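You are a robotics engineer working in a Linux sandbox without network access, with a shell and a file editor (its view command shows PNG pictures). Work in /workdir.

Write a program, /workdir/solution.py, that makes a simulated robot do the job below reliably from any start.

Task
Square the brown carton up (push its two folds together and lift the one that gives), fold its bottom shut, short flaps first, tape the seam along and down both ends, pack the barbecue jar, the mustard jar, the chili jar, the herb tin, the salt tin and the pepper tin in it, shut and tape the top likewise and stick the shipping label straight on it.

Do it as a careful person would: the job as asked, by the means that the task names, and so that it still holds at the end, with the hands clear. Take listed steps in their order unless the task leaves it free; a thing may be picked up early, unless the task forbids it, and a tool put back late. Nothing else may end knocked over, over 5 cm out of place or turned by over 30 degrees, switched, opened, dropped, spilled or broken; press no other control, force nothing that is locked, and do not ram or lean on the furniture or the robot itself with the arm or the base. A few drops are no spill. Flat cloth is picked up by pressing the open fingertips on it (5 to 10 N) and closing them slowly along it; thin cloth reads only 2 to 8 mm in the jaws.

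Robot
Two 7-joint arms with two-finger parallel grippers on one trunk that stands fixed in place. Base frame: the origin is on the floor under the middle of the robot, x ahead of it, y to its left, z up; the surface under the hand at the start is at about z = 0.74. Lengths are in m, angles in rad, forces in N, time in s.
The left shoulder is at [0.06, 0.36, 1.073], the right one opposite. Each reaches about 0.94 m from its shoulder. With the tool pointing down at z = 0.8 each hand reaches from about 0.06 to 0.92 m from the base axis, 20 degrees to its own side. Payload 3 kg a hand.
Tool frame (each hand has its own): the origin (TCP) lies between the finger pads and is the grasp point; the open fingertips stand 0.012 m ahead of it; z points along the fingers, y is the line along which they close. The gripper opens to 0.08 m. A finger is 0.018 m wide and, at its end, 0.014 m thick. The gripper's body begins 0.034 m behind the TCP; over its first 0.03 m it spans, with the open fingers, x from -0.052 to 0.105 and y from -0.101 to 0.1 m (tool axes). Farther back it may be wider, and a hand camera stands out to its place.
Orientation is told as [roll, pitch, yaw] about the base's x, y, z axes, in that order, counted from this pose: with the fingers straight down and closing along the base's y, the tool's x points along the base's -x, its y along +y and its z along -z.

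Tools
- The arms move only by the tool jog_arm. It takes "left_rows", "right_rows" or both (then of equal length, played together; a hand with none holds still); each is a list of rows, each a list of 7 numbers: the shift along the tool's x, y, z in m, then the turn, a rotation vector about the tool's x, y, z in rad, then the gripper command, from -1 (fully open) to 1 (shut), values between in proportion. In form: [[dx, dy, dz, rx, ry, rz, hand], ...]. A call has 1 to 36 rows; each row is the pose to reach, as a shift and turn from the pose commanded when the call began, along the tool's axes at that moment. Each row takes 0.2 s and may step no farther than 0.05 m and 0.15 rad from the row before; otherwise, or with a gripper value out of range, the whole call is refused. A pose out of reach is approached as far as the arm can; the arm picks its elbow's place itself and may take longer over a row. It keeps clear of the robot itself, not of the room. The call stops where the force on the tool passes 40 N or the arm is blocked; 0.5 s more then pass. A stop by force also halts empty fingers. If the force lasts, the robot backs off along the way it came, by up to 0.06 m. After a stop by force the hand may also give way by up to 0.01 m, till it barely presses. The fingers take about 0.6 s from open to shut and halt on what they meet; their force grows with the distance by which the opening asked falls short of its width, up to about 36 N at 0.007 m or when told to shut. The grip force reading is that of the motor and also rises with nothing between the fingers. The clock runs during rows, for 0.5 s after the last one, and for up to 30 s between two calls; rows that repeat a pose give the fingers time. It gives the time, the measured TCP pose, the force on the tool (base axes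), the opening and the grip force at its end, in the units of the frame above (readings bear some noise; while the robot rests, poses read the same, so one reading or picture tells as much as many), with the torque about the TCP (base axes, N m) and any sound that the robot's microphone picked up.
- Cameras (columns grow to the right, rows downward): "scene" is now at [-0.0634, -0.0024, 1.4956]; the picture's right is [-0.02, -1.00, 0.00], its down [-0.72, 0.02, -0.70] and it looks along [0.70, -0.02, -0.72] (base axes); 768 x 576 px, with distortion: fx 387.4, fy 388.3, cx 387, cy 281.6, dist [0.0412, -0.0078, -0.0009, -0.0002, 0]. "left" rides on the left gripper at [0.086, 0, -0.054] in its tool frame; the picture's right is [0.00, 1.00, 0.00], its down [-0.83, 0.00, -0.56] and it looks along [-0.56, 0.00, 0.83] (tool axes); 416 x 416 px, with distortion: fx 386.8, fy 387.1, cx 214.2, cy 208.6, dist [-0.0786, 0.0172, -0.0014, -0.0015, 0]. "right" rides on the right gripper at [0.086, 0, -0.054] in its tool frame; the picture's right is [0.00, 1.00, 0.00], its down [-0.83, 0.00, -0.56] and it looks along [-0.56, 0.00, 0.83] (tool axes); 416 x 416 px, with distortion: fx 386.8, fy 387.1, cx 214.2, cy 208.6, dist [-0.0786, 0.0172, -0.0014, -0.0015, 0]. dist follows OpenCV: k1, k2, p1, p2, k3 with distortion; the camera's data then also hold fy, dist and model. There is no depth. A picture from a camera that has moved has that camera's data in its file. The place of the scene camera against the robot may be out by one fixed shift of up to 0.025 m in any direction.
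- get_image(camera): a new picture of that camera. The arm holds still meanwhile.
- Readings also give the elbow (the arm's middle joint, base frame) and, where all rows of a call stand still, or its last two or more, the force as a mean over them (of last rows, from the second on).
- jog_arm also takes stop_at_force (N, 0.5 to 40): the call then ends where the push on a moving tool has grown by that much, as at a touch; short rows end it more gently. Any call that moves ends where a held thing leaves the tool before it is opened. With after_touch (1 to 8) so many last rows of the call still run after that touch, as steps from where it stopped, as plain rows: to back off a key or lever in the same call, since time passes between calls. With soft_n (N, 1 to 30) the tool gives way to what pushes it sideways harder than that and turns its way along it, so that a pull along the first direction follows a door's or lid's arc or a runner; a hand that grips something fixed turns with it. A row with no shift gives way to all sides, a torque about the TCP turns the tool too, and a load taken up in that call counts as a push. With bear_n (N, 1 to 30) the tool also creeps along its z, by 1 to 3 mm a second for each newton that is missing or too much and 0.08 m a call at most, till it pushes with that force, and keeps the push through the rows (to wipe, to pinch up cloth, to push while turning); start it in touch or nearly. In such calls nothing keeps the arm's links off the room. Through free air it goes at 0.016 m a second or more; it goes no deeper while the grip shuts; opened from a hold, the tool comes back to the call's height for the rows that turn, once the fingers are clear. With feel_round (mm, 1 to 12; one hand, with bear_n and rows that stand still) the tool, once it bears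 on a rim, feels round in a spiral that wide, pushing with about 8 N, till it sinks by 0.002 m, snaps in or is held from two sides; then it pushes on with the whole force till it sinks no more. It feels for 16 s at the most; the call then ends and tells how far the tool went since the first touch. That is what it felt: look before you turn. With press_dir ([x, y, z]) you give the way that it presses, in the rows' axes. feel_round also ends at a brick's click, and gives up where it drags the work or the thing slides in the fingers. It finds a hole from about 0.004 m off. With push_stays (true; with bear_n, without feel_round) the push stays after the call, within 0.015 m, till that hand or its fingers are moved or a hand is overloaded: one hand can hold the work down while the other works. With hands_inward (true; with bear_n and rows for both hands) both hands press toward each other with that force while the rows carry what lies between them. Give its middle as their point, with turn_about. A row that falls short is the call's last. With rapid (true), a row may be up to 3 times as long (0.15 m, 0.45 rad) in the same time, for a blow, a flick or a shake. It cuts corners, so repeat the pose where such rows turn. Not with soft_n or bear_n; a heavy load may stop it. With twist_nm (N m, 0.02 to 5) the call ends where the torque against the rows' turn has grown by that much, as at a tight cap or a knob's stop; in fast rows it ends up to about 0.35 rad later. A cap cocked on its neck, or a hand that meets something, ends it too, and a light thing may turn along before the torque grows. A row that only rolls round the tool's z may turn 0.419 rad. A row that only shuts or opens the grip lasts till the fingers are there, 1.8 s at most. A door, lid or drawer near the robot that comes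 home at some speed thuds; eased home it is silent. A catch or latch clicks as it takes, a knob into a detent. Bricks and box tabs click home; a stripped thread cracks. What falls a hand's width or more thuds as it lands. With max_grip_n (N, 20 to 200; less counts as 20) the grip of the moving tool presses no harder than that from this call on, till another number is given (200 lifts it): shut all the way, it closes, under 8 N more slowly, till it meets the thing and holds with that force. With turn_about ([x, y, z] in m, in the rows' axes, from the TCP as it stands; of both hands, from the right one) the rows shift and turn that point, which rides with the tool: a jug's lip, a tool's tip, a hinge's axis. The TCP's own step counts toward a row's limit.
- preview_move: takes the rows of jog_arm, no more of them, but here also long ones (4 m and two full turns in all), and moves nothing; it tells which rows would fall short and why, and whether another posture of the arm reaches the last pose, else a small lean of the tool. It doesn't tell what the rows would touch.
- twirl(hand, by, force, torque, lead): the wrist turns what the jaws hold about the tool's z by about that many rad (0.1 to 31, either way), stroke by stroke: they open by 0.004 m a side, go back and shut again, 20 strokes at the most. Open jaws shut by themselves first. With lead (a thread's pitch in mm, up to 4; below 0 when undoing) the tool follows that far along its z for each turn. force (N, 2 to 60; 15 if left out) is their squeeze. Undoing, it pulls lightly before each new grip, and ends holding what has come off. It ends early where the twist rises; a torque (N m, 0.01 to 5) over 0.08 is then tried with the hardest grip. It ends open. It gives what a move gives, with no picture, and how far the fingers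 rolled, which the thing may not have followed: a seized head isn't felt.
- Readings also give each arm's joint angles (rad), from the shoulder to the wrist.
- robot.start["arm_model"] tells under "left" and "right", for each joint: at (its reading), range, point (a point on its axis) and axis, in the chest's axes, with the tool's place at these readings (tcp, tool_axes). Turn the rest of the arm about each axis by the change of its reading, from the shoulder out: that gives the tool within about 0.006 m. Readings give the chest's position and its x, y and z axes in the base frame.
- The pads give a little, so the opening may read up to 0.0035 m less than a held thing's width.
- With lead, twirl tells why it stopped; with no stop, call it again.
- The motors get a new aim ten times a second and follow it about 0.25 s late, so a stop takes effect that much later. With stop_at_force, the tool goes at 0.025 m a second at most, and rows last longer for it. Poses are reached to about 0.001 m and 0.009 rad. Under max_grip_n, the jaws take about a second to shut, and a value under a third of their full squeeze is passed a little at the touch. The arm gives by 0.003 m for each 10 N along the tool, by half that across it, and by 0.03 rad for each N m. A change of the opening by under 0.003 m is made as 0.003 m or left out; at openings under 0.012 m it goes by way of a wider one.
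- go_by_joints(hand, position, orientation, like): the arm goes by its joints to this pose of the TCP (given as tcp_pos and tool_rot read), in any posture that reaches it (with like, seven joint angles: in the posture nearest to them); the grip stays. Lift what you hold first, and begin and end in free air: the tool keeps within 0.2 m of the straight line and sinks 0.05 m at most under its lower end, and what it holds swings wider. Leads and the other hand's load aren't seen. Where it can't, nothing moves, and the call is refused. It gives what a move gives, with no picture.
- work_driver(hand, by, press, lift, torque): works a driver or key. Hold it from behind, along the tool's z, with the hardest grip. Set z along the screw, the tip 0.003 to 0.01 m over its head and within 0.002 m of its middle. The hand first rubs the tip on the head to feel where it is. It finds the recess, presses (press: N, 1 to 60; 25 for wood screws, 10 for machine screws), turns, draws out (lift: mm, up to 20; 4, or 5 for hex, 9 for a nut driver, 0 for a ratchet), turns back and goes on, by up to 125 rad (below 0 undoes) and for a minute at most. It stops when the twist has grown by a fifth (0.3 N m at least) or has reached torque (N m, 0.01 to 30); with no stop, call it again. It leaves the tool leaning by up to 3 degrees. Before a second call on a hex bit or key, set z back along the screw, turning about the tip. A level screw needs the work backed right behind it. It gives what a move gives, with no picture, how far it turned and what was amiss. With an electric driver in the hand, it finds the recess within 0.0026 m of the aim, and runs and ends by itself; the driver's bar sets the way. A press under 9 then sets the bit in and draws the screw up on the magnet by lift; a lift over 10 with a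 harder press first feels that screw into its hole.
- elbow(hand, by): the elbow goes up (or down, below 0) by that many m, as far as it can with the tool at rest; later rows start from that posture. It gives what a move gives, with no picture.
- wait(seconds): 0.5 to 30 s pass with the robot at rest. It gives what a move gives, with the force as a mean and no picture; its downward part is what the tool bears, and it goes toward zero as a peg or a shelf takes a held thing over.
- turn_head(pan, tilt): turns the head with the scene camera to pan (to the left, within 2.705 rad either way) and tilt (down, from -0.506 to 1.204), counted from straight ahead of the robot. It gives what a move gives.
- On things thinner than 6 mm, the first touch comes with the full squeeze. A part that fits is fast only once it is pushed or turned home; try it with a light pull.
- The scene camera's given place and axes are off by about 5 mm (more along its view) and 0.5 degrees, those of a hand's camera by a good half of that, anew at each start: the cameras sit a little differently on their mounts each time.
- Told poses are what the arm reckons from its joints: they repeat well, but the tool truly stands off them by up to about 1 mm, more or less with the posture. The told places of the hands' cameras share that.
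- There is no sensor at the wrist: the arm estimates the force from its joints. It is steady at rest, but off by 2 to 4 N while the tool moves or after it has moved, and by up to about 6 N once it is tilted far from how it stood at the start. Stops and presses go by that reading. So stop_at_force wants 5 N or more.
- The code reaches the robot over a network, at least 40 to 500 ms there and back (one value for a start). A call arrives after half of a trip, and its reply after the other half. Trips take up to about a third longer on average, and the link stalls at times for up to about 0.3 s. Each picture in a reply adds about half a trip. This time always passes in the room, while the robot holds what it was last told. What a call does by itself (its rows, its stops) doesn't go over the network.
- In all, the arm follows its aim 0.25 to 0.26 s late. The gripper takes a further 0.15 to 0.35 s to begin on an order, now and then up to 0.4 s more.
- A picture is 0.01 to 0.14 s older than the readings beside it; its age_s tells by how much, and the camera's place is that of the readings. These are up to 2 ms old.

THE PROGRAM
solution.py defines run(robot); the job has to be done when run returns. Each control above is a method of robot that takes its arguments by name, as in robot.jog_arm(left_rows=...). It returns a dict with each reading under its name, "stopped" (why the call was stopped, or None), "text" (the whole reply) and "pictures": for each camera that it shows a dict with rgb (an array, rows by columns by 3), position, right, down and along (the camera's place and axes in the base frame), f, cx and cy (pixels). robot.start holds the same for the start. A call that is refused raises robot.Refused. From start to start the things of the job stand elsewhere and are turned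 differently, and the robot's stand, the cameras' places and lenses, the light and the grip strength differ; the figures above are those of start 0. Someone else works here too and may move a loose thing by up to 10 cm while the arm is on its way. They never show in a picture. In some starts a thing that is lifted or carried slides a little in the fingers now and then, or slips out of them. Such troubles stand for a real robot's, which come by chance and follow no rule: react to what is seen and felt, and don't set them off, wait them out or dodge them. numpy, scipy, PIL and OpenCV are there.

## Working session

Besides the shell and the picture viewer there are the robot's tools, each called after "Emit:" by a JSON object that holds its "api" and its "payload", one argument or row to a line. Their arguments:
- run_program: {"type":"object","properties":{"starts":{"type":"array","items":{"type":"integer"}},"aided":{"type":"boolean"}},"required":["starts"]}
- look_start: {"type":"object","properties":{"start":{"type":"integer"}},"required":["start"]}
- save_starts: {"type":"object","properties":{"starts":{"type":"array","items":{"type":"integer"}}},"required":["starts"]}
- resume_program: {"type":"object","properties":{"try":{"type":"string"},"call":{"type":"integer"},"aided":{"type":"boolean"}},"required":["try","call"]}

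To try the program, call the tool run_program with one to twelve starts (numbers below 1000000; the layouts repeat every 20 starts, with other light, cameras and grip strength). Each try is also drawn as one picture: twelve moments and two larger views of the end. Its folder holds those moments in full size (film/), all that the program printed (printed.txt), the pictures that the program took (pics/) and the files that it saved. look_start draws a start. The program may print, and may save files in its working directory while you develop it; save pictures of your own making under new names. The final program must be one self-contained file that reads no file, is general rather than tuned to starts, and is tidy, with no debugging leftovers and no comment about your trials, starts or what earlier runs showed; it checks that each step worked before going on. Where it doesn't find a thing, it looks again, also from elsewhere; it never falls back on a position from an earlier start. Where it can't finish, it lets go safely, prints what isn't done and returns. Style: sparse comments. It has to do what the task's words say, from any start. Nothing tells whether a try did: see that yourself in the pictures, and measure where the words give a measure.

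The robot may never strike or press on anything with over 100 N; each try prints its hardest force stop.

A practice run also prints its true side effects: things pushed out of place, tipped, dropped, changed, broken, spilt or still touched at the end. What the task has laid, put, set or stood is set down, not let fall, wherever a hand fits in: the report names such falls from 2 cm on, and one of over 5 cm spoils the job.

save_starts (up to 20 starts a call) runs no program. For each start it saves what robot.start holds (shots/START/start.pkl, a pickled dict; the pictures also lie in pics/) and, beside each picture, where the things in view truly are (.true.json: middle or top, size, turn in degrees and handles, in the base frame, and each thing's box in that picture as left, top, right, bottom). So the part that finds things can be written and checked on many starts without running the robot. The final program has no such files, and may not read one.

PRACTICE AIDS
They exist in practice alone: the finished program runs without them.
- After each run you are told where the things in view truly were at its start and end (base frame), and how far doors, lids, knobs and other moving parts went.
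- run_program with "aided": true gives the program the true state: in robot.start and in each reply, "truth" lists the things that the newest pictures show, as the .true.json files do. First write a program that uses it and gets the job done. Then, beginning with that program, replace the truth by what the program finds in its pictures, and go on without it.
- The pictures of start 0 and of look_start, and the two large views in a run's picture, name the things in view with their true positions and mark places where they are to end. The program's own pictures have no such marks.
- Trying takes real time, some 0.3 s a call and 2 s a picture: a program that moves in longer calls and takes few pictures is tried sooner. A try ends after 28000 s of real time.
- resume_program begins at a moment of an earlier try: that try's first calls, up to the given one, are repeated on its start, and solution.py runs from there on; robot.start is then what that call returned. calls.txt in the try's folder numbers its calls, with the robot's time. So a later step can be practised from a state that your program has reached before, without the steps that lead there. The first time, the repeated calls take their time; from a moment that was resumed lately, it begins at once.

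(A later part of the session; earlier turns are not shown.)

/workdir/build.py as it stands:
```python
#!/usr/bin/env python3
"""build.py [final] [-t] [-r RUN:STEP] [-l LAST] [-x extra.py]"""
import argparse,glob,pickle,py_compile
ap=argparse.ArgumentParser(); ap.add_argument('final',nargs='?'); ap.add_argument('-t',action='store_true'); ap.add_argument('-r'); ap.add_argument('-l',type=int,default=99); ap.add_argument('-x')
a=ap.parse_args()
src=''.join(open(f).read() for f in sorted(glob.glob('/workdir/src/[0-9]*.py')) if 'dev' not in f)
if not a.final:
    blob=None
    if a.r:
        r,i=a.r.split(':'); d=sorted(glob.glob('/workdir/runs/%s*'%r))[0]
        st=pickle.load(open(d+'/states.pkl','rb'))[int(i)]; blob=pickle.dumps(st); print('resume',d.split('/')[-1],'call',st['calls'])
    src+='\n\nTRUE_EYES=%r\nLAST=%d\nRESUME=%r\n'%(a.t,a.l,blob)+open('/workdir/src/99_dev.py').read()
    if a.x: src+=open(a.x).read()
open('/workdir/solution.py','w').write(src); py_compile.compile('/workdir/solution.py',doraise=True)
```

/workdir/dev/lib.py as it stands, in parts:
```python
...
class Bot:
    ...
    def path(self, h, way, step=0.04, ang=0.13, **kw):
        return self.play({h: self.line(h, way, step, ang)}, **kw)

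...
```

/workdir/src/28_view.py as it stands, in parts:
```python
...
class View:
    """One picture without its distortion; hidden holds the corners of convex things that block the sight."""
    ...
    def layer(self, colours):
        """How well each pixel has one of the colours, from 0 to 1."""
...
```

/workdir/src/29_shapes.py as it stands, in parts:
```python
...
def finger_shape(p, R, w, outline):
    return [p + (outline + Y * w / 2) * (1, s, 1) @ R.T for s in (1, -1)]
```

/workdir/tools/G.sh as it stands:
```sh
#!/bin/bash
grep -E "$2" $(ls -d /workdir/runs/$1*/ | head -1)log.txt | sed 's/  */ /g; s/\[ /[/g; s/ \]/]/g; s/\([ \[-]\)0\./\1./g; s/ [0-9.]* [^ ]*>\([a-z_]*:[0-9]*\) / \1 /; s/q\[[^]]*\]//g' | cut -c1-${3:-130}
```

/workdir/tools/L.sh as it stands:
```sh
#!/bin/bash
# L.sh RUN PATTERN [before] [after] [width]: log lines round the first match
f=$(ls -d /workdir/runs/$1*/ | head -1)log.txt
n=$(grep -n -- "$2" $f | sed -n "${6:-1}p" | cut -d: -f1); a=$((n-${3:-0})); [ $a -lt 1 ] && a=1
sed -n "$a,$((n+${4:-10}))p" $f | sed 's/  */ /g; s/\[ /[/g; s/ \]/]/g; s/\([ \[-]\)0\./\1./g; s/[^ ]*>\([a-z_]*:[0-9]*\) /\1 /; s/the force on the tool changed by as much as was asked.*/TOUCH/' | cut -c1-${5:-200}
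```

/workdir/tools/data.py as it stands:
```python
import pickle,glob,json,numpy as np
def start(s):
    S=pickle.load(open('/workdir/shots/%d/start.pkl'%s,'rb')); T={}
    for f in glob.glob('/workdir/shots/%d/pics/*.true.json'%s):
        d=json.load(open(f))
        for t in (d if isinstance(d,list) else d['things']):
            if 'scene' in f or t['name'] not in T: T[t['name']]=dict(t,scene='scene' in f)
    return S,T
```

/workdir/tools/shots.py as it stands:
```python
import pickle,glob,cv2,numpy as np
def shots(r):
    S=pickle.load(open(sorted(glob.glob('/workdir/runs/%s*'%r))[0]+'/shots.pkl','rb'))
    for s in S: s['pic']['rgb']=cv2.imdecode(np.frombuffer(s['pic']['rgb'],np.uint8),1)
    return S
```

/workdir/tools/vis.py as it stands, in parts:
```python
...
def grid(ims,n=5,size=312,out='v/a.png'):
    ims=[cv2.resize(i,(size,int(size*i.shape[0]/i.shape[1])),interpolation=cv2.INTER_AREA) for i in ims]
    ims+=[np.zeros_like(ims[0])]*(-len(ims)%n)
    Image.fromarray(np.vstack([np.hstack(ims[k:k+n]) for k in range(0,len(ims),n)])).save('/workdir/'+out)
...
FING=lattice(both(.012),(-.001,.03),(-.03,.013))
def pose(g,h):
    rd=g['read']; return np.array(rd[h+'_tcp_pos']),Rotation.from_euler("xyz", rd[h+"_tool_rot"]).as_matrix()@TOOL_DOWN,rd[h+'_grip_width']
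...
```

```bash
cd /workdir && tools/G.sh 064 "GUN|heard|taped|!!" 150 | cut -c1-150 | head -70
```

```text
 GUN lifted handle[58. . -.] droop -.0 pry .1 w .0221 T
 248 tape:1442 | r [.715 .03 1.059] F[-2 5 -4] w0.0222  >> heard: rip
 GUN [136. -46. 90. 5. 90.] handle[57. -1. -2.] droop .5 pry 1.5 w .0222 T
 GUN [136. -46. 90. 5. 90.] handle[57. -1. -1.] droop .2 pry 2.0 w .0223 T
 252 tape:1442 | r [.712 .029 1.087] F[0 4 -3] w0.0223  >> heard: rip
 GUN [136. -18. 90. 5. 90.] handle[57. -2. -1.] droop .9 pry 2.3 w .0223 T
 254 tape:1442 | r [.683 .017 1.121] F[-4 4 -1] w0.0221  >> heard: rip
 GUN [115. 14. 84. . .] handle[57. -1. -.] droop .2 pry .5 w .0221 T
 GUN [115. 12. 84. 8. .] handle[57. -. -1.] droop .3 pry .4 w .0221 T
 GUN [115. 12. 84. 8. .] handle[57. . -1.] droop .5 pry .1 w .0221 T
 260 tape:1442 | r [.652 .005 1.121] F[-1 5 7] w0.0221  >> heard: rip
 GUN [94. 12. 80. 8. .] handle[57. . -1.] droop .2 pry -.1 w .0221 T
 GUN [85. 12. 58. 8. .] handle[57. -. -1.] droop .3 pry .5 w .0221 T
 267 tape:1444 | r [.495 -.055 1.092] F[-3 3 4] w0.0221  >> heard: rip, rip
 GUN [20. 12. 48. 8. .] handle[58. -1. -1.] droop .2 pry .9 w .0221 T
 269 tape:1444 | r [.421 -.084 1.085] F[-2 5 2] w0.0221  >> heard: rip, rip
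 GUN [-50. 12. 44. 8. .] handle[57. -1. -1.] droop .5 pry .8 w .0221 T
 GUN [-50. 12. 44. 8. .] handle[57. -. -1.] droop .5 pry 1.1 w .0221 T
 273 tape:1444 | r [.361 -.107 1.08] F[-3 6 5] w0.0223  >> heard: rip, rip
 GUN [-109. 12. 42. 8. .] handle[57. -1. -1.] droop .2 pry 1.8 w .0223 T
 GUN [-143. -12. 25. . -90.] handle[57. . -.] droop .3 pry .2 w .0221 T
 277 tape:1445 | r [.306 -.128 1.023] F[-8 2 -3] w0.0229  >> heard: rip
 GUN [-136. -12. 25. 6. -90.] handle[56. 3. -1.] droop -.4 pry -2.7 w .0229 T
 279 tape:1445 | r [.306 -.128 1.002] F[-9 2 -1] w0.0232  >> heard: rip
 GUN [-136. -30. 24. 7. -90.] handle[57. 4. -.] droop -.7 pry -3.6 w .0232 T
 GUN [-136. -46. 24. 7. -90.] handle[56. 4. -.] droop -.6 pry -3.7 w .0232 T
 GUN [-136. -46. 46. 5. -90.] handle[57. 4. .] droop -1.0 pry -3.9 w .0232 T
 285 tape:1445 | r [.367 -.104 1.042] F[-6 3 -2] w0.0232  >> heard: snap
 GUN [-136. -46. 52. 5. -90.] handle[55. 4. .] droop -1.0 pry -3.6 w .0232 T
 301 is_taped:1426 | l [.75 .124 1.06] F[-1 0 0] w0.0800  | r [.379 -.178 1.059] F[0 1 -1] w0.0800 
 302 is_taped:1426 | l [.75 .047 1.06] F[-2 -1 0] w0.0800  | r [.379 -.101 1.06] F[-1 1 0] w0.0800 
 see taped 1.00
 see taped 1.00
 see taped 1.00
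 see taped 1.00
!! END put the tape gun back
```

```bash
cd /workdir && ./build.py && cp -r src old/src_065 && nproc
```

```text
2
```

Emit:
{"api": "run_program", "payload": {
  "starts": [4,6,8,9,10,11,12,13],
  "aided": true
}}

```text
start 4: the program ran to its end; ended at 1054 s after 609 calls; force stops 0; side effects: none; picture: runs/065_start4/film.png
truly, at the start (base frame, m): brown carton middle [0.585, 0.035, 0.742], turned -90.0 degrees; barbecue jar middle [0.671, 0.405, 0.777], turned -100.0 degrees; brown carton inside top [0.54, 0.035, 0.828], turned -90.0 degrees; mustard jar middle [0.768, 0.135, 0.777], turned 111.0 degrees; chili jar middle [0.772, -0.035, 0.777], turned 102.0 degrees; herb tin middle [0.582, 0.281, 0.769], turned 166.0 degrees; salt tin middle [0.483, 0.392, 0.769], turned 5.0 degrees; pepper tin middle [0.716, 0.299, 0.769], turned 125.0 degrees; shipping label middle [0.66, -0.51, 0.815], turned -90.0 degrees; brown carton back wall middle [0.585, -0.135, 0.752], turned to 178.0 degrees (shut 90.0, open 0.0); brown carton back bottom flap middle [0.491, -0.135, 0.752], turned to 0.0 degrees (shut 90.0, open 0.0); brown carton back top flap middle [0.679, -0.135, 0.752], turned to 0.0 degrees (shut 90.0, open 0.0); brown carton right bottom flap middle [0.495, -0.17, 0.745], turned to -0.0 degrees (shut 90.0, open 0.0); red tape gun middle [0.584, -0.361, 0.769], turned 10.0 degrees; brown carton left wall middle [0.585, 0.07, 0.749], turned to 2.0 degrees (shut 90.0, open 0.0); brown carton front bottom flap middle [0.491, 0.035, 0.742], turned to 0.0 degrees (shut 90.0, open 0.0)
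truly, at the end (base frame, m): brown carton middle [0.519, 0.047, 0.792], turned 23.0 degrees; shipping label middle [0.568, -0.066, 0.845], turned -67.0 degrees
truly, parts that move: brown carton back wall turns from 90 (shut) to 0 (open) degrees: 178 at the start, 47.1 to 178 on the way, 90.1 at the end; brown carton back bottom flap turns from 90 (shut) to 0 (open) degrees: 0 at the start, -109.5 to 90.3 on the way, 90 at the end; brown carton back top flap turns from 90 (shut) to 0 (open) degrees: 0 at the start, -110.5 to 90.3 on the way, 90.2 at the end; brown carton right bottom flap turns from 90 (shut) to 0 (open) degrees: -0 at the start, -0.3 to 109.3 on the way, 89.7 at the end; brown carton left wall turns from 90 (shut) to 0 (open) degrees: 2 at the start, 2 to 132.9 on the way, 89.9 at the end; brown carton front bottom flap turns from 90 (shut) to 0 (open) degrees: 0 at the start, -111.1 to 90.3 on the way, 90 at the end; brown carton left bottom flap turns from 90 (shut) to 0 (open) degrees: 0 at the start, -0.4 to 108.7 on the way, 89.7 at the end; brown carton left top flap turns from 90 (shut) to 0 (open) degrees: 0 at the start, -122 to 100 on the way, 89.9 at the end
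END take the hands away

start 6: the program ran to its end; ended at 1166 s after 609 calls; force stops 0; side effects: none; picture: runs/065_start6/film.png
truly, at the start (base frame, m): brown carton middle [0.677, 0.0, 0.742], turned -98.0 degrees; barbecue jar middle [0.647, 0.296, 0.777], turned -136.0 degrees; brown carton inside top [0.633, 0.006, 0.828], turned -98.0 degrees; mustard jar middle [0.597, 0.207, 0.777], turned -13.0 degrees; chili jar middle [0.825, 0.217, 0.777], turned 161.0 degrees; herb tin middle [0.637, 0.394, 0.769], turned -154.0 degrees; salt tin middle [0.496, 0.239, 0.769], turned -9.0 degrees; pepper tin middle [0.733, 0.369, 0.769], turned -159.0 degrees; shipping label middle [0.583, -0.546, 0.815], turned -60.0 degrees; brown carton back bottom flap middle [0.559, -0.155, 0.752], turned to 0.0 degrees (shut 90.0, open 0.0); brown carton right bottom flap middle [0.558, -0.19, 0.745], turned to -0.0 degrees (shut 90.0, open 0.0); brown carton front bottom flap middle [0.584, 0.013, 0.742], turned to 0.0 degrees (shut 90.0, open 0.0); brown carton left bottom flap middle [0.593, 0.048, 0.749], turned to 0.0 degrees (shut 90.0, open 0.0); brown carton back wall middle [0.652, -0.168, 0.752], turned to 178.0 degrees (shut 90.0, open 0.0); brown carton left wall middle [0.682, 0.034, 0.749], turned to 2.0 degrees (shut 90.0, open 0.0); brown carton back top flap middle [0.745, -0.182, 0.752], turned to 0.0 degrees (shut 90.0, open 0.0)
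truly, at the end (base frame, m): brown carton middle [0.526, 0.047, 0.792], turned 22.0 degrees; shipping label middle [0.583, -0.07, 0.845], turned -67.0 degrees
truly, parts that move: brown carton back bottom flap turns from 90 (shut) to 0 (open) degrees: 0 at the start, -109.6 to 90.3 on the way, 90 at the end; brown carton right bottom flap turns from 90 (shut) to 0 (open) degrees: -0 at the start, -0 to 109.8 on the way, 89.7 at the end; brown carton front bottom flap turns from 90 (shut) to 0 (open) degrees: 0 at the start, -111.5 to 90.3 on the way, 90 at the end; brown carton left bottom flap turns from 90 (shut) to 0 (open) degrees: 0 at the start, 0 to 109.7 on the way, 89.7 at the end; brown carton back wall turns from 90 (shut) to 0 (open) degrees: 178 at the start, 46.9 to 178 on the way, 92.3 at the end; brown carton left wall turns from 90 (shut) to 0 (open) degrees: 2 at the start, 2 to 133.1 on the way, 87.7 at the end; brown carton back top flap turns from 90 (shut) to 0 (open) degrees: 0 at the start, -110.3 to 90.3 on the way, 90.2 at the end; brown carton left top flap turns from 90 (shut) to 0 (open) degrees: 0 at the start, -122.3 to 101.3 on the way, 89.9 at the end
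END take the hands away

start 8: the program ran to its end; ended at 1012 s after 508 calls; force stops 0; side effects: none; picture: runs/065_start8/film.png
truly, at the start (base frame, m): barbecue jar middle [0.366, 0.253, 0.777], turned 128.0 degrees; brown carton inside top [0.412, -0.031, 0.828], turned -79.0 degrees; mustard jar middle [0.423, 0.34, 0.777], turned -105.0 degrees; chili jar middle [0.671, -0.009, 0.777], turned 131.0 degrees; herb tin middle [0.561, 0.23, 0.769], turned 112.0 degrees; salt tin middle [0.477, 0.199, 0.769], turned 140.0 degrees; pepper tin middle [0.637, 0.271, 0.769], turned 90.0 degrees; shipping label middle [0.498, -0.589, 0.815], turned -74.0 degrees; brown carton back top flap middle [0.58, -0.171, 0.752], turned to 0.0 degrees (shut 90.0, open 0.0); brown carton back wall middle [0.488, -0.189, 0.752], turned to 178.0 degrees (shut 90.0, open 0.0); brown carton back bottom flap middle [0.396, -0.207, 0.752], turned to 0.0 degrees (shut 90.0, open 0.0); red tape gun middle [0.548, -0.378, 0.769], turned 12.0 degrees; brown carton front top flap middle [0.548, -0.005, 0.742], turned to 0.0 degrees (shut 90.0, open 0.0); brown carton left top flap middle [0.537, 0.029, 0.749], turned to 0.0 degrees (shut 90.0, open 0.0); brown carton left wall middle [0.449, 0.012, 0.749], turned to 2.0 degrees (shut 90.0, open 0.0); leaflet middle [0.863, -0.087, 0.873], turned -85.0 degrees
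truly, at the end (base frame, m): brown carton middle [0.44, 0.017, 0.876], turned -149.0 degrees; barbecue jar middle [0.411, 0.435, 0.777], turned 130.0 degrees; brown carton inside top [0.485, -0.057, 0.921], turned -149.0 degrees; mustard jar middle [0.423, 0.34, 0.777], turned -105.0 degrees; herb tin middle [0.581, 0.287, 0.769], turned 109.0 degrees; salt tin middle [0.521, 0.367, 0.769], turned 142.0 degrees; pepper tin middle [0.663, 0.227, 0.769], turned 92.0 degrees; shipping label middle [0.498, -0.589, 0.815], turned -74.0 degrees; red tape gun middle [0.55, -0.379, 0.769], turned 13.0 degrees; brown carton front bottom flap middle [0.462, -0.02, 0.927], turned to 90.3 degrees (shut 90.0, open 0.0); brown carton left bottom flap middle [0.549, -0.017, 0.923], turned to 90.0 degrees (shut 90.0, open 0.0); brown carton right bottom flap middle [0.416, -0.1, 0.923], turned to 90.0 degrees (shut 90.0, open 0.0); brown carton back bottom flap middle [0.502, -0.097, 0.927], turned to 90.2 degrees (shut 90.0, open 0.0); label feeder middle [0.523, -0.582, 0.777], turned -74.0 degrees; brown carton right wall middle [0.378, -0.121, 0.876], turned to 88.0 degrees (shut 90.0, open 0.0); brown carton left wall middle [0.587, 0.004, 0.876], turned to 88.0 degrees (shut 90.0, open 0.0)
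truly, parts that move: brown carton back top flap turns from 90 (shut) to 0 (open) degrees: 0 at the start, 0 to 1.1 on the way, 1 at the end; brown carton back wall turns from 90 (shut) to 0 (open) degrees: 178 at the start, 47.1 to 178 on the way, 92 at the end; brown carton back bottom flap turns from 90 (shut) to 0 (open) degrees: 0 at the start, -110.3 to 90.3 on the way, 90.2 at the end; brown carton front top flap turns from 90 (shut) to 0 (open) degrees: 0 at the start, -0.2 to 1.2 on the way, 1.2 at the end; brown carton left top flap turns from 90 (shut) to 0 (open) degrees: 0 at the start, 0 to 0 on the way, -0 at the end; brown carton left wall turns from 90 (shut) to 0 (open) degrees: 2 at the start, 2 to 132.9 on the way, 88 at the end; brown carton left bottom flap turns from 90 (shut) to 0 (open) degrees: 0 at the start, -0.2 to 107.6 on the way, 90 at the end; brown carton front bottom flap turns from 90 (shut) to 0 (open) degrees: 0 at the start, -110.8 to 90.3 on the way, 90.3 at the end
clear the work place: missed the pepper tin
clear the work place: a move fell short (stopped in row 4 (left hand): the held thing left the tool; the commanded pose is now the measured one)
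tape the bottom: the roller doesn't find the carton
tape the bottom: a move fell short (out of reach)
tape the bottom: a move fell short (out of reach)
tape the bottom: a move fell short (out of reach)
FAILED in tape the bottom Trouble('gave up')

start 9: the program ran to its end; ended at 735 s after 421 calls; force stops 0; side effects: none; picture: runs/065_start9/film.png
truly, at the start (base frame, m): barbecue jar middle [0.346, 0.117, 0.777], turned -92.0 degrees; brown carton inside top [0.416, -0.066, 0.828], turned -102.0 degrees; mustard jar middle [0.543, 0.105, 0.777], turned -172.0 degrees; chili jar middle [0.432, 0.271, 0.777], turned -162.0 degrees; herb tin middle [0.453, 0.141, 0.769], turned 4.0 degrees; salt tin middle [0.535, 0.269, 0.769], turned 177.0 degrees; pepper tin middle [0.612, 0.3, 0.769], turned 110.0 degrees; shipping label middle [0.446, -0.664, 0.815], turned -80.0 degrees; leaflet middle [0.826, -0.122, 0.873], turned -84.0 degrees; brown carton front top flap middle [0.551, -0.096, 0.742], turned to 0.0 degrees (shut 90.0, open 0.0); brown carton left top flap middle [0.555, -0.061, 0.749], turned to 0.0 degrees (shut 90.0, open 0.0); brown carton back top flap middle [0.515, -0.262, 0.752], turned to 0.0 degrees (shut 90.0, open 0.0); brown carton left wall middle [0.467, -0.042, 0.749], turned to 2.0 degrees (shut 90.0, open 0.0); brown carton back wall middle [0.424, -0.242, 0.752], turned to 178.0 degrees (shut 90.0, open 0.0); brown carton left bottom flap middle [0.379, -0.023, 0.749], turned to 0.0 degrees (shut 90.0, open 0.0); brown carton front bottom flap middle [0.368, -0.056, 0.742], turned to 0.0 degrees (shut 90.0, open 0.0)
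truly, at the end (base frame, m): brown carton middle [0.458, 0.028, 0.876], turned -149.0 degrees; barbecue jar middle [0.414, 0.369, 0.777], turned -90.0 degrees; mustard jar middle [0.764, 0.16, 0.777], turned -170.0 degrees; chili jar middle [0.432, 0.271, 0.777], turned -162.0 degrees; herb tin middle [0.663, 0.191, 0.769], turned 8.0 degrees; salt tin middle [0.513, 0.33, 0.769], turned 174.0 degrees; pepper tin middle [0.612, 0.3, 0.769], turned 110.0 degrees; shipping label middle [0.446, -0.664, 0.815], turned -80.0 degrees
truly, parts that move: brown carton front top flap turns from 90 (shut) to 0 (open) degrees: 0 at the start, -0.5 to 1.4 on the way, 1.4 at the end; brown carton left top flap turns from 90 (shut) to 0 (open) degrees: 0 at the start, 0 to 0 on the way, -0 at the end; brown carton back top flap turns from 90 (shut) to 0 (open) degrees: 0 at the start, 0 to 1.7 on the way, 1.3 at the end; brown carton left wall turns from 90 (shut) to 0 (open) degrees: 2 at the start, 2 to 132.7 on the way, 89.5 at the end; brown carton back wall turns from 90 (shut) to 0 (open) degrees: 178 at the start, 47.3 to 178 on the way, 90.5 at the end; brown carton left bottom flap turns from 90 (shut) to 0 (open) degrees: 0 at the start, 0 to 108.4 on the way, 87.2 at the end; brown carton front bottom flap turns from 90 (shut) to 0 (open) degrees: 0 at the start, -111.2 to 90.3 on the way, 44.6 at the end; brown carton back bottom flap turns from 90 (shut) to 0 (open) degrees: 0 at the start, -110.1 to 90.3 on the way, 45 at the end
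tape the bottom: can't find the label
tape the bottom: can't find the label
tape the bottom: can't find the label
tape the bottom: can't find the label
FAILED in tape the bottom Trouble('gave up')

start 10: the program ran to its end; ended at 1246 s after 610 calls; force stops 0; side effects: none; picture: runs/065_start10/film.png
truly, at the start (base frame, m): brown carton middle [0.585, 0.085, 0.742], turned -90.0 degrees; barbecue jar middle [0.595, 0.448, 0.777], turned 152.0 degrees; brown carton inside top [0.54, 0.085, 0.828], turned -90.0 degrees; mustard jar middle [0.58, 0.275, 0.777], turned -69.0 degrees; chili jar middle [0.697, 0.26, 0.777], turned -79.0 degrees; herb tin middle [0.433, 0.273, 0.769], turned 63.0 degrees; salt tin middle [0.523, 0.354, 0.769], turned -112.0 degrees; pepper tin middle [0.748, 0.397, 0.769], turned 5.0 degrees; shipping label middle [0.66, -0.46, 0.815], turned -90.0 degrees; brown carton back bottom flap middle [0.491, -0.085, 0.752], turned to 0.0 degrees (shut 90.0, open 0.0); brown carton front bottom flap middle [0.491, 0.085, 0.742], turned to 0.0 degrees (shut 90.0, open 0.0); brown carton back wall middle [0.585, -0.085, 0.752], turned to 178.0 degrees (shut 90.0, open 0.0); brown carton left bottom flap middle [0.495, 0.12, 0.749], turned to 0.0 degrees (shut 90.0, open 0.0); brown carton left wall middle [0.585, 0.12, 0.749], turned to 2.0 degrees (shut 90.0, open 0.0); brown carton back top flap middle [0.679, -0.085, 0.752], turned to 0.0 degrees (shut 90.0, open 0.0)
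truly, at the end (base frame, m): brown carton middle [0.574, 0.093, 0.792], turned 17.0 degrees; shipping label middle [0.622, -0.025, 0.845], turned -73.0 degrees
truly, parts that move: brown carton back bottom flap turns from 90 (shut) to 0 (open) degrees: 0 at the start, -109.9 to 90.3 on the way, 90 at the end; brown carton front bottom flap turns from 90 (shut) to 0 (open) degrees: 0 at the start, -110.5 to 90.3 on the way, 90 at the end; brown carton back wall turns from 90 (shut) to 0 (open) degrees: 178 at the start, 47.6 to 178 on the way, 92.2 at the end; brown carton left bottom flap turns from 90 (shut) to 0 (open) degrees: 0 at the start, 0 to 109 on the way, 89.7 at the end; brown carton left wall turns from 90 (shut) to 0 (open) degrees: 2 at the start, 2 to 132.4 on the way, 87.8 at the end; brown carton back top flap turns from 90 (shut) to 0 (open) degrees: 0 at the start, -110.2 to 90.3 on the way, 90.2 at the end; brown carton left top flap turns from 90 (shut) to 0 (open) degrees: 0 at the start, -122.5 to 103.9 on the way, 89.9 at the end; brown carton front top flap turns from 90 (shut) to 0 (open) degrees: 0 at the start, -111.1 to 90.3 on the way, 90.1 at the end
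END take the hands away

start 11: the program ran to its end; ended at 1521 s after 755 calls; force stops 0; side effects: none; picture: runs/065_start11/film.png
truly, at the start (base frame, m): barbecue jar middle [0.346, 0.262, 0.777], turned 147.0 degrees; brown carton inside top [0.375, -0.048, 0.828], turned -75.0 degrees; mustard jar middle [0.427, 0.173, 0.777], turned 6.0 degrees; chili jar middle [0.569, 0.246, 0.777], turned 2.0 degrees; herb tin middle [0.301, 0.145, 0.769], turned 83.0 degrees; salt tin middle [0.552, 0.141, 0.769], turned -26.0 degrees; pepper tin middle [0.481, 0.309, 0.769], turned 132.0 degrees; shipping label middle [0.437, -0.573, 0.815], turned -99.0 degrees; brown carton back top flap middle [0.551, -0.178, 0.752], turned to 0.0 degrees (shut 90.0, open 0.0); brown carton back wall middle [0.461, -0.202, 0.752], turned to 178.0 degrees (shut 90.0, open 0.0); brown carton back bottom flap middle [0.37, -0.225, 0.752], turned to 0.0 degrees (shut 90.0, open 0.0); leaflet middle [0.781, -0.097, 0.873], turned -81.0 degrees; brown carton front top flap middle [0.509, -0.014, 0.742], turned to 0.0 degrees (shut 90.0, open 0.0); brown carton left top flap middle [0.496, 0.019, 0.749], turned to 0.0 degrees (shut 90.0, open 0.0); brown carton left wall middle [0.409, -0.003, 0.749], turned to 2.0 degrees (shut 90.0, open 0.0); brown carton front bottom flap middle [0.327, -0.061, 0.742], turned to 0.0 degrees (shut 90.0, open 0.0)
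truly, at the end (base frame, m): brown carton middle [0.409, 0.049, 0.792], turned 36.0 degrees; shipping label middle [0.496, -0.049, 0.845], turned -53.0 degrees; label feeder middle [0.463, -0.577, 0.777], turned -99.0 degrees
truly, parts that move: brown carton back top flap turns from 90 (shut) to 0 (open) degrees: 0 at the start, -109.5 to 90.3 on the way, 90.2 at the end; brown carton back wall turns from 90 (shut) to 0 (open) degrees: 178 at the start, 47.8 to 178 on the way, 92.3 at the end; brown carton back bottom flap turns from 90 (shut) to 0 (open) degrees: 0 at the start, -109.3 to 90.3 on the way, 90 at the end; brown carton front top flap turns from 90 (shut) to 0 (open) degrees: 0 at the start, -112 to 90.3 on the way, 90.1 at the end; brown carton left top flap turns from 90 (shut) to 0 (open) degrees: 0 at the start, -122.2 to 102.6 on the way, 89.9 at the end; brown carton left wall turns from 90 (shut) to 0 (open) degrees: 2 at the start, 2 to 132.2 on the way, 87.7 at the end; brown carton front bottom flap turns from 90 (shut) to 0 (open) degrees: 0 at the start, -110.9 to 90.3 on the way, 90 at the end; brown carton left bottom flap turns from 90 (shut) to 0 (open) degrees: 0 at the start, -0.9 to 109.5 on the way, 89.7 at the end
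clear the work place: a move fell short (stopped in row 4 (left hand): the held thing left the tool; the commanded pose is now the measured one)
clear the work place: missed the barbecue jar
tape the top: a move fell short (stopped in row 6 (right hand): the held thing left the tool; the commanded pose is now the measured one)
END take the hands away

start 12: the program ran to its end; ended at 1085 s after 611 calls; force stops 0; side effects: none; picture: runs/065_start12/film.png
truly, at the start (base frame, m): brown carton middle [0.478, -0.029, 0.742], turned -83.0 degrees; barbecue jar middle [0.399, 0.165, 0.777], turned -96.0 degrees; brown carton inside top [0.434, -0.035, 0.828], turned -83.0 degrees; mustard jar middle [0.573, 0.185, 0.777], turned 144.0 degrees; chili jar middle [0.7, 0.163, 0.777], turned 31.0 degrees; herb tin middle [0.477, 0.249, 0.769], turned -91.0 degrees; salt tin middle [0.397, 0.329, 0.769], turned -130.0 degrees; pepper tin middle [0.691, 0.295, 0.769], turned 125.0 degrees; shipping label middle [0.642, -0.609, 0.815], turned -66.0 degrees; red tape gun middle [0.589, -0.385, 0.769], turned 1.0 degrees; brown carton back top flap middle [0.594, -0.185, 0.752], turned to 0.0 degrees (shut 90.0, open 0.0); brown carton back wall middle [0.5, -0.198, 0.752], turned to 178.0 degrees (shut 90.0, open 0.0); brown carton left wall middle [0.474, 0.006, 0.749], turned to 2.0 degrees (shut 90.0, open 0.0); brown carton back bottom flap middle [0.407, -0.21, 0.752], turned to 0.0 degrees (shut 90.0, open 0.0); brown carton left bottom flap middle [0.385, -0.006, 0.749], turned to 0.0 degrees (shut 90.0, open 0.0); brown carton left top flap middle [0.563, 0.017, 0.749], turned to 0.0 degrees (shut 90.0, open 0.0)
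truly, at the end (base frame, m): brown carton middle [0.501, 0.033, 0.792], turned 24.0 degrees; shipping label middle [0.554, -0.084, 0.845], turned -66.0 degrees
truly, parts that move: brown carton back top flap turns from 90 (shut) to 0 (open) degrees: 0 at the start, -110.4 to 90.3 on the way, 90.2 at the end; brown carton back wall turns from 90 (shut) to 0 (open) degrees: 178 at the start, 47.3 to 178 on the way, 92.2 at the end; brown carton left wall turns from 90 (shut) to 0 (open) degrees: 2 at the start, 2 to 132.7 on the way, 87.8 at the end; brown carton back bottom flap turns from 90 (shut) to 0 (open) degrees: 0 at the start, -109.5 to 90.3 on the way, 90 at the end; brown carton left bottom flap turns from 90 (shut) to 0 (open) degrees: 0 at the start, 0 to 108.4 on the way, 89.7 at the end; brown carton left top flap turns from 90 (shut) to 0 (open) degrees: 0 at the start, -122.3 to 100.1 on the way, 89.9 at the end; brown carton front bottom flap turns from 90 (shut) to 0 (open) degrees: 0 at the start, -111 to 90.3 on the way, 90 at the end; brown carton front top flap turns from 90 (shut) to 0 (open) degrees: 0 at the start, -110.3 to 90.3 on the way, 90.2 at the end
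END take the hands away

start 13: the program ran to its end; ended at 1289 s after 832 calls; force stops 0; side effects: mo gun is still touched; picture: runs/065_start13/film.png
truly, at the start (base frame, m): brown carton middle [0.535, 0.035, 0.742], turned -90.0 degrees; barbecue jar middle [0.431, 0.277, 0.777], turned -120.0 degrees; brown carton inside top [0.49, 0.035, 0.828], turned -90.0 degrees; mustard jar middle [0.53, 0.225, 0.777], turned -69.0 degrees; chili jar middle [0.545, 0.374, 0.777], turned -21.0 degrees; herb tin middle [0.649, 0.406, 0.769], turned 134.0 degrees; salt tin middle [0.711, 0.189, 0.769], turned -16.0 degrees; pepper tin middle [0.705, 0.038, 0.769], turned -180.0 degrees; shipping label middle [0.61, -0.51, 0.815], turned -90.0 degrees; brown carton back wall middle [0.535, -0.135, 0.752], turned to 178.0 degrees (shut 90.0, open 0.0); brown carton back top flap middle [0.629, -0.135, 0.752], turned to 0.0 degrees (shut 90.0, open 0.0); brown carton back bottom flap middle [0.441, -0.135, 0.752], turned to 0.0 degrees (shut 90.0, open 0.0); red tape gun middle [0.534, -0.361, 0.769], turned 10.0 degrees; brown carton front top flap middle [0.629, 0.035, 0.742], turned to 0.0 degrees (shut 90.0, open 0.0); brown carton left wall middle [0.535, 0.07, 0.749], turned to 2.0 degrees (shut 90.0, open 0.0); brown carton front bottom flap middle [0.441, 0.035, 0.742], turned to 0.0 degrees (shut 90.0, open 0.0)
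truly, at the end (base frame, m): brown carton middle [0.498, 0.031, 0.792], turned 25.0 degrees; shipping label middle [0.61, -0.51, 0.815], turned -90.0 degrees
truly, parts that move: brown carton back wall turns from 90 (shut) to 0 (open) degrees: 178 at the start, 47 to 178 on the way, 92.1 at the end; brown carton back top flap turns from 90 (shut) to 0 (open) degrees: 0 at the start, -109.9 to 90.3 on the way, 90.2 at the end; brown carton back bottom flap turns from 90 (shut) to 0 (open) degrees: 0 at the start, -110.2 to 90.3 on the way, 90 at the end; brown carton front top flap turns from 90 (shut) to 0 (open) degrees: 0 at the start, -111.5 to 90.3 on the way, 90.3 at the end; brown carton left wall turns from 90 (shut) to 0 (open) degrees: 2 at the start, 2 to 133 on the way, 87.9 at the end; brown carton front bottom flap turns from 90 (shut) to 0 (open) degrees: 0 at the start, -110.5 to 90.3 on the way, 90 at the end; brown carton left bottom flap turns from 90 (shut) to 0 (open) degrees: 0 at the start, 0 to 108.5 on the way, 89.7 at the end; brown carton left top flap turns from 90 (shut) to 0 (open) degrees: 0 at the start, -121.7 to 101.2 on the way, 90 at the end
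clear the work place: missed the pepper tin
tape the bottom: a move fell short (stopped in row 4 (right hand): the held thing left the tool; the commanded pose is now the measured one)
tape the bottom: the tape doesn't cover the seam and both ends
pack the mustard jar: a move fell short (stopped in row 4 (left hand): the held thing left the tool; the commanded pose is now the measured one)
tape the top: the roller doesn't find the carton
letting go: a move fell short (out of reach)
put the tape gun back again: can't find the tape gun
put the tape gun back again: can't find the tape gun
put the tape gun back again: can't find the tape gun
put the tape gun back again: can't find the tape gun
FAILED in put the tape gun back again Trouble('gave up')
```

```bash
cd /workdir; tools/L.sh 065_start8 "doesn't find" 22 22 170 | cut -c1-170
```

```text
 269 560.4 seek:928 | r [.497 -.408 .99] F[-1 0 1] w0.0597 q[-.5 -.2 .4 2.5 .1 .8 -.4]
 see gun [.517 -.403 12.516] S1.00 1.00 err 0 mm .5 deg 
 271 562.9 grip_gun:1347 | r [.516 -.403 .814] F[-1 -1 1] w0.0597 q[-.4 .3 .3 2.7 .1 -. -.5]
 272 565.6 grip_gun:1348 | r [.516 -.402 .77] F[-1 0 2] w0.0597 q[-.4 .4 .3 2.6 .1 -.2 -.5]
 273 568.2 grip_gun:1349 | r [.516 -.403 .769] F[0 -1 2] w0.0218 q[-.4 .4 .2 2.6 .1 -.2 -.5]
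 274 571.0 take_gun:1374 | r [.517 -.403 1.06] F[-1 2 -4] w0.0218 q[-.7 -.4 .6 2.5 .5 .8 -.7]
 275 575.7 tape:1439 | r [.653 .026 1.138] F[-2 1 0] w0.0218 q[-.2 .8 .8 1.3 .8 1.4 1.2]
 276 578.1 tape:1439 | r [.653 .028 1.137] F[-3 -1 -2] w0.0218 q[-. .7 .5 1.3 1. 1.5 1.1]
 277 579.5 tape:1439 | r [.653 .028 1.136] F[-3 1 0] w0.0218 q[.1 .6 .2 1.3 1.1 1.6 1.1]
 278 580.6 tape:1439 | r [.653 .028 1.136] F[-3 0 0] w0.0218 q[.1 .6 .2 1.3 1.1 1.6 1.1]
 279 582.0 tape:1439 | r [.653 .028 1.136] F[-1 0 0] w0.0218 q[.3 .6 . 1.3 1.2 1.7 1.1]
 281 584.2 tape:1442 | r [.661 .032 1.06] F[-1 0 -1] w0.0218 q[.3 .7 . 1.3 1.2 1.6 1.]
 282 585.7 tape:1442 | r [.648 .025 1.058] F[-2 1 0] w0.0218 q[.3 .7 . 1.4 1.2 1.6 1.]
 283 586.8 tape:1442 | r [.647 .024 1.059] F[-2 0 0] w0.0218 q[.3 .7 . 1.4 1.2 1.6 1.]
 284 587.9 tape:1442 | r [.645 .023 1.059] F[-1 1 0] w0.0218 q[.3 .7 . 1.4 1.2 1.6 1.]
 285 589.0 tape:1442 | r [.643 .022 1.059] F[0 0 -1] w0.0218 q[.3 .7 . 1.4 1.2 1.6 1.]
 286 590.0 tape:1442 | r [.641 .021 1.059] F[-1 -1 0] w0.0218 q[.3 .7 . 1.4 1.2 1.6 1.]
 287 591.1 tape:1442 | r [.639 .02 1.058] F[-2 -1 0] w0.0218 q[.3 .7 . 1.4 1.2 1.6 1.]
 288 592.1 tape:1442 | r [.638 .019 1.059] F[-1 0 0] w0.0218 q[.3 .6 . 1.4 1.2 1.6 1.]
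 289 593.2 tape:1442 | r [.636 .018 1.059] F[-1 0 0] w0.0218 q[.3 .6 . 1.4 1.2 1.6 1.]
 290 594.2 tape:1442 | r [.634 .017 1.058] F[-2 1 0] w0.0218 q[.3 .6 . 1.5 1.2 1.6 1.]
 291 595.3 tape:1442 | r [.632 .016 1.059] F[-1 0 2] w0.0218 q[.3 .6 . 1.5 1.2 1.6 1.]
!! tape the bottom: the roller doesn't find the carton
 292 596.9 let_go:910 | l [.3 .5 1.13] F[-1 -2 1] w0.0459 q[-.8 -.9 .2 2.7 .2 1.4 -.7]
 293 598.5 let_go:911 | l [.3 .5 1.19] F[0 -1 0] w0.0459 q[-.8 -.9 .2 2.5 .1 1.5 -.7]
 294 599.6 let_go:915 | r [.65 .025 1.059] F[-3 0 0] w0.0218 q[.3 .7 . 1.4 1.2 1.6 1.]
 295 601.0 let_go:916 | r [.649 .026 1.174] F[-2 2 0] w0.0218 q[.3 .6 . 1.3 1.2 1.7 1.2]
 296 605.1 return_gun:1379 | r [.517 -.403 1.028] F[0 0 -2] w0.0218 q[.1 -.3 -.2 2.6 . .6 -.4]
 297 606.8 return_gun:1379 | r [.517 -.403 1.029] F[-2 -2 -3] w0.0218 q[-.3 -.3 .2 2.6 .2 .6 -.5]
 298 607.9 return_gun:1379 | r [.516 -.403 1.03] F[-2 -1 -2] w0.0218 q[-.3 -.3 .2 2.6 .2 .6 -.5]
 299 610.9 return_gun:1380 | r [.515 -.401 .787] F[-3 0 -3] w0.0218 q[-.4 .4 .3 2.6 .6 -.1 -.9]
 300 613.1 return_gun:1381 | r [.515 -.401 .769] F[0 1 0] w0.0218 q[-.4 .5 .4 2.6 .6 -.2 -.9]
 301 616.6 return_gun:1382 | r [.514 -.402 .769] F[-2 0 3] w0.0601 q[-.4 .5 .4 2.6 .6 -.2 -.9]
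 302 617.8 return_gun:1383 | r [.515 -.401 .814] F[-2 0 1] w0.0601 q[-.3 .3 .3 2.6 .6 -. -.9]
 303 619.9 stand_over:982 | r [.516 -.402 1.046] F[-1 0 1] w0.0601 q[-.2 -.4 . 2.6 .2 .7 -.4]
 304 623.6 stand_over:983 | l [.425 .094 1.145] F[-1 -1 2] w0.0799 q[-.4 -.6 .9 2.2 .4 1.3 -.8] | r [.591 -.205 1.146] F[-1 -1 3] w0.0799 q[.2 -. .1 1.9 . 1.3 -1.8]
 305 625.5 stand_over:983 | l [.426 .095 1.145] F[-1 1 2] w0.0799 q[.1 -.4 .5 2.2 .2 1.3 -.6]
 306 627.0 stand_over:983 | l [.426 .095 1.146] F[-1 0 0] w0.0799 q[.4 -.3 .2 2.2 .1 1.2 -.5]
 307 628.1 stand_over:983 | l [.426 .088 1.145] F[0 1 1] w0.0799 q[.4 -.3 .2 2.2 .1 1.2 -.5] | r [.592 -.198 1.146] F[-2 0 1] w0.0799 q[.2 -. .1 1.9 . 1.3 -1.8]
 see box [.482 -.063 30.028] L0.63 S0.39 .81 [47. 47. 90. 90.] | bbf=45.3 bw=91.9 fbf=45.1 lw=88.1 rw=88.1
 310 631.1 stand_beside:988 | r [.592 -.211 1.145] F[-1 1 1] w0.0799 q[.2 -. .1 1.9 . 1.3 -1.8]
 311 632.6 stand_beside:988 | r [.617 -.297 1.131] F[-1 -1 2] w0.0799 q[.1 .1 -. 1.8 .2 1.4 -2.1]
 312 633.7 stand_beside:988 | r [.617 -.297 1.129] F[0 -1 2] w0.0799 q[.1 .1 -. 1.8 .2 1.3 -2.1]
 313 637.0 press_seam:1406 | l [.422 .003 1.046] F[0 0 1] w0.0759 q[.3 -.1 .5 2.2 .1 1. 1.3]
 314 638.4 press_seam:1406 | l [.42 -.098 1.047] F[1 0 0] w0.0759 q[.4 .2 .6 2. -.1 1. 1.5]
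```

```bash
cd /workdir && tools/G.sh 065_start9 "see label|see gun" 150 | head -12; tools/L.sh 065_start13 "tape the bottom: a move" 6 62 150 | grep -E "TOUCH|heard|!!|see|tape:" | sed 's/q\[[^]]*\]//g' | cut -c1-130
```

```text
 see gun [.503 -.465 4.329] S0.98 .98 
 see label NONE L0.56 S0.40 .40 
 see label NONE L0.39 S0.26 .26 
 see label NONE L0.39 S0.28 .28 
 see label NONE L0.56 S0.50 .50 
 see label NONE L0.42 S0.30 .30 
 see label NONE L0.39 S0.25 .25 
 see label NONE L0.56 S0.47 .47 
 see label NONE L0.43 S0.32 .32 
 see label NONE L0.39 S0.25 .25 
 see label NONE L0.56 S0.50 .50 
 see label NONE L0.41 S0.29 .29 
 227 414.6 seek:928 | r [.483 -.388 .991] F[0 0 1] w0.0601 
 see gun [.501 -.385 10.334] S1.00 1.00 
!! tape the bottom: a move fell short (stopped in row 4 (right hand): the held thing left the tool; the commanded pose is now the 
 see box [.552 -.036 24.222] L0.62 S0.44 .82 err 4 mm .2 deg [46. 45. 90. 90.] | bbf=45.4 bw=92 fbf=45.5 lw=88 rw=88
 see box [.55 -.034 24.443] S0.80 .80 err 5 mm .4 deg BAD [90. 90. 90. 90.] | bw=92.1 rw=87.9
 254 452.5 seek:928 | r [.663 -.366 1.13] F[-1 -1 2] w0.0800 
 255 456.2 seek:928 | r [.568 -.51 .995] F[1 -1 1] w0.0601 
 256 457.7 seek:928 | r [.569 -.511 .995] F[-1 0 0] w0.0601 
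 257 458.5 seek:928 | r [.569 -.51 .996] F[-1 0 0] w0.0601 
 see label [.608 -.51 -.036] L0.62 S0.67 .67 err 1 mm -.0 deg 
 259 460.3 seek:928 | r [.48 -.387 .989] F[-1 0 0] w0.0601 
 260 461.1 seek:928 | r [.482 -.389 .991] F[0 3 0] w0.0601 
 see gun [.493 -.396 8.135] S0.99 .99 
 266 473.9 tape:1439 | r [.702 -.365 1.137] F[0 -1 -2] w0.0218 
 267 476.7 tape:1439 | r [.701 .034 1.137] F[2 0 -3] w0.0218 
 268 478.4 tape:1439 | r [.701 .035 1.136] F[1 0 -2] w0.0218 
 270 479.9 tape:1442 | r [.711 .038 1.059] F[0 0 -2] w0.0218 
 271 481.1 tape:1442 | r [.699 .033 1.059] F[6 3 -1] w0.0222  >> heard: rip
 272 482.8 tape:1442 | r [.699 .033 1.086] F[5 2 -3] w0.0222 
 273 483.6 tape:1442 | r [.697 .032 1.087] F[5 1 -2] w0.0222  >> heard: rip
 274 485.8 tape:1442 | r [.667 .019 1.12] F[0 2 -1] w0.0218 
 275 487.2 tape:1442 | r [.667 .018 1.12] F[2 1 8] w0.0218  >> heard: rip
 276 488.4 tape:1442 | r [.637 .006 1.121] F[2 1 9] w0.0218  >> heard: rip
 277 489.3 tape:1442 | r [.637 .006 1.121] F[2 0 7] w0.0218 
 281 497.9 tape:1444 | r [.568 -.025 1.107] F[5 0 6] w0.0218 
 282 500.3 tape:1444 | r [.484 -.064 1.091] F[4 2 5] w0.0218  >> heard: rip, rip
 283 502.7 tape:1444 | r [.411 -.097 1.084] F[1 1 6] w0.0222  >> heard: rip, rip
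 284 505.0 tape:1444 | r [.354 -.123 1.08] F[2 -1 4] w0.0222  >> heard: rip, rip
 285 507.4 tape:1445 | r [.289 -.152 1.024] F[0 -1 -1] w0.0218 
 286 508.6 tape:1445 | r [.3 -.146 1.022] F[-3 -4 0] w0.0230  >> heard: rip
 287 509.8 tape:1445 | r [.3 -.146 1.002] F[-2 -3 0] w0.0230 
 288 511.0 tape:1445 | r [.3 -.146 .986] F[-4 -2 -3] w0.0230  >> heard: rip
 289 513.2 tape:1445 | r [.345 -.127 1.034] F[1 -1 -2] w0.0230 
 290 514.2 tape:1445 | r [.36 -.12 1.043] F[-1 -2 -2] w0.0230  >> heard: snap
 291 516.2 tape:1445 | r [.358 -.175 1.153] F[0 0 -2] w0.0230 
 292 517.4 tape:1446 | l [.502 .072 1.035] F[0 -1 0] w0.0753 
```

```bash
cd /workdir && for s in 4 6 8 10 11 12 13; do echo -n "$s: "; grep -E "see label" runs/065_start$s/log.txt | awk '{for(i=1;i<=NF;i++) if($i ~ /^S[01]\./) printf "%s ", $i}'; echo; done; tools/G.sh 065_start13 "see taped" | awk '{printf "%s ",$3}'; echo; tools/L.sh 065_start13 "tape the top: the roller" 24 12 150 | sed 's/q\[[^]]*\]//g' | cut -c1-120; cat > /tmp/t4.py <<'E'
import sys; sys.path.insert(0,'/workdir/tools')
from vis import *
ims=[]
for r in ('065_start8','065_start9','065_start13','065_start4'):
    S=[s for s in shots(r) if s.get('what')=='label' and s['cam']=='right'][:2 if r[-1] in '89' else 1]
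    for s in S:
        p,R,w=pose(s,'right'); shifts=s['shifts']['right']; best=sorted(shifts)[len(shifts)//2:]
        v=View(s['pic'],s['white']['right'],np.median(best,axis=0)[1:],finger_shape(p,R,w,FING))
        ims+=[np.asarray(s['pic']['rgb']),np.dstack([v.layer('white')*255]*3).astype(np.uint8)]
grid(ims,6,250)
E
python3 /tmp/t4.py
```

```text
4: S0.91 S0.69 S0.68 S0.15 S0.68 S1.00 
6: S0.71 S0.67 S0.65 S0.17 S0.65 S1.00 
8: S0.39 S0.25 S0.30 S0.62 S0.63 S0.67 S0.67 S0.67 
10: S0.92 S0.70 S0.69 S0.15 S0.69 S1.00 
11: S0.87 S0.68 S0.69 S0.70 S0.15 S0.69 S0.85 
12: S0.65 S0.65 S0.65 S0.14 S0.67 S1.00 
13: S0.88 S0.69 S0.67 S0.68 S0.67 
1.00 1.00 1.00 1.00 1.00 1.00 1.00 1.00 
 644 1079.9 tape:1442 | r [.683 .023 .974] F[5 2 -3] w0.0222  >> heard: rip
 645 1081.5 tape:1442 | r [.683 .023 1.002] F[4 1 -3] w0.0222 
 646 1082.3 tape:1442 | r [.681 .023 1.002] F[5 2 -2] w0.0222  >> heard: rip
 647 1084.6 tape:1442 | r [.652 .01 1.036] F[2 0 -2] w0.0218  >> heard: rip
 648 1086.0 tape:1442 | r [.652 .01 1.036] F[2 0 10] w0.0218  >> heard: rip
 649 1086.8 tape:1442 | r [.652 .009 1.036] F[1 0 7] w0.0218 
 650 1088.0 tape:1442 | r [.622 -.005 1.037] F[3 2 8] w0.0218  >> heard: rip
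 651 1091.8 hold_box:1416 | l [.507 .017 .861] F[1 0 0] w0.0749 
 652 1093.0 hold_box:1417 | l [.507 .017 .859] F[-2 1 17] w0.0749 
 653 1094.4 hold_box:1418 | l [.507 .017 .859] F[-2 1 19] w0.0749 
 654 1096.6 tape:1444 | r [.553 -.037 1.022] F[-1 1 6] w0.0218 
 655 1099.0 tape:1444 | r [.469 -.075 1.007] F[2 1 4] w0.0222  >> heard: rip, rip
 656 1101.4 tape:1444 | r [.397 -.108 .999] F[2 -2 3] w0.0222  >> heard: rip, rip
 657 1103.6 tape:1444 | r [.34 -.135 .995] F[2 -2 2] w0.0222  >> heard: rip
 658 1106.0 tape:1445 | r [.275 -.165 .939] F[2 1 -1] w0.0218  >> heard: rip
 659 1107.2 tape:1445 | r [.286 -.159 .938] F[-4 -4 0] w0.0230  >> heard: rip
 660 1108.4 tape:1445 | r [.286 -.159 .917] F[-3 -5 -1] w0.0234  >> heard: rip
 661 1109.2 tape:1445 | r [.285 -.16 .918] F[0 -4 -2] w0.0234 
 662 1110.0 tape:1445 | r [.284 -.161 .918] F[4 -1 -1] w0.0234 
 663 1110.8 tape:1445 | r [.281 -.162 .918] F[4 0 -2] w0.0234 
 664 1111.7 tape:1445 | r [.279 -.163 .918] F[3 -1 -2] w0.0234 
 665 1112.5 tape:1445 | r [.277 -.164 .918] F[1 0 -2] w0.0234 
 666 1113.3 tape:1445 | r [.275 -.165 .918] F[0 -1 -2] w0.0234 
 667 1114.1 tape:1445 | r [.273 -.166 .918] F[2 0 -2] w0.0234 
!! tape the top: the roller doesn't find the carton
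 668 1115.5 let_go:910 | l [.508 .017 .86] F[1 1 22] w0.0772 
 669 1116.7 let_go:911 | l [.499 .032 .905] F[1 0 0] w0.0800 
 670 1118.1 let_go:912 | l [.5 .032 1.032] F[1 1 1] w0.0800 
 671 1119.0 let_go:915 | r [.255 -.174 .918] F[3 -1 -3] w0.0234 
 672 1122.1 let_go:916 | r [.256 -.174 .961] F[2 -1 -1] w0.0234  >> right hand out of reach, approached as far as the ar
!! letting go: a move fell short (out of reach)
 673 1123.1 stand_over:983 | l [.5 .078 1.033] F[0 1 0] w0.0800  | r [.256 -.221 .962] F[3 0 -3] w0.0234 q[-1.5 -.8 1.4 
 674 1127.4 stand_over:983 | l [.466 .104 1.053] F[1 1 2] w0.0800  | r [.605 -.194 1.062] F[0 0 2] w0.0796 q[-1.5 -.9 1.
 675 1128.5 stand_over:983 | l [.465 .105 1.061] F[2 1 2] w0.0800  | r [.605 -.194 1.061] F[2 0 0] w0.0796 q[-1.5 -.9 1.
 see box [.536 -.047 24.866] S0.89 .89 err 2 mm -.1 deg [90. 90. 90. 90.] | bw=92.1 lw=87.9 rw=87.9
 678 1132.3 is_taped:1426 | l [.717 .103 .974] F[-1 2 2] w0.0800  | r [.354 -.197 .975] F[0 1 0] w0.0796 q[-.7 -1.3 1.2 
 679 1133.9 is_taped:1426 | l [.718 .103 .975] F[-1 1 1] w0.0800 
```

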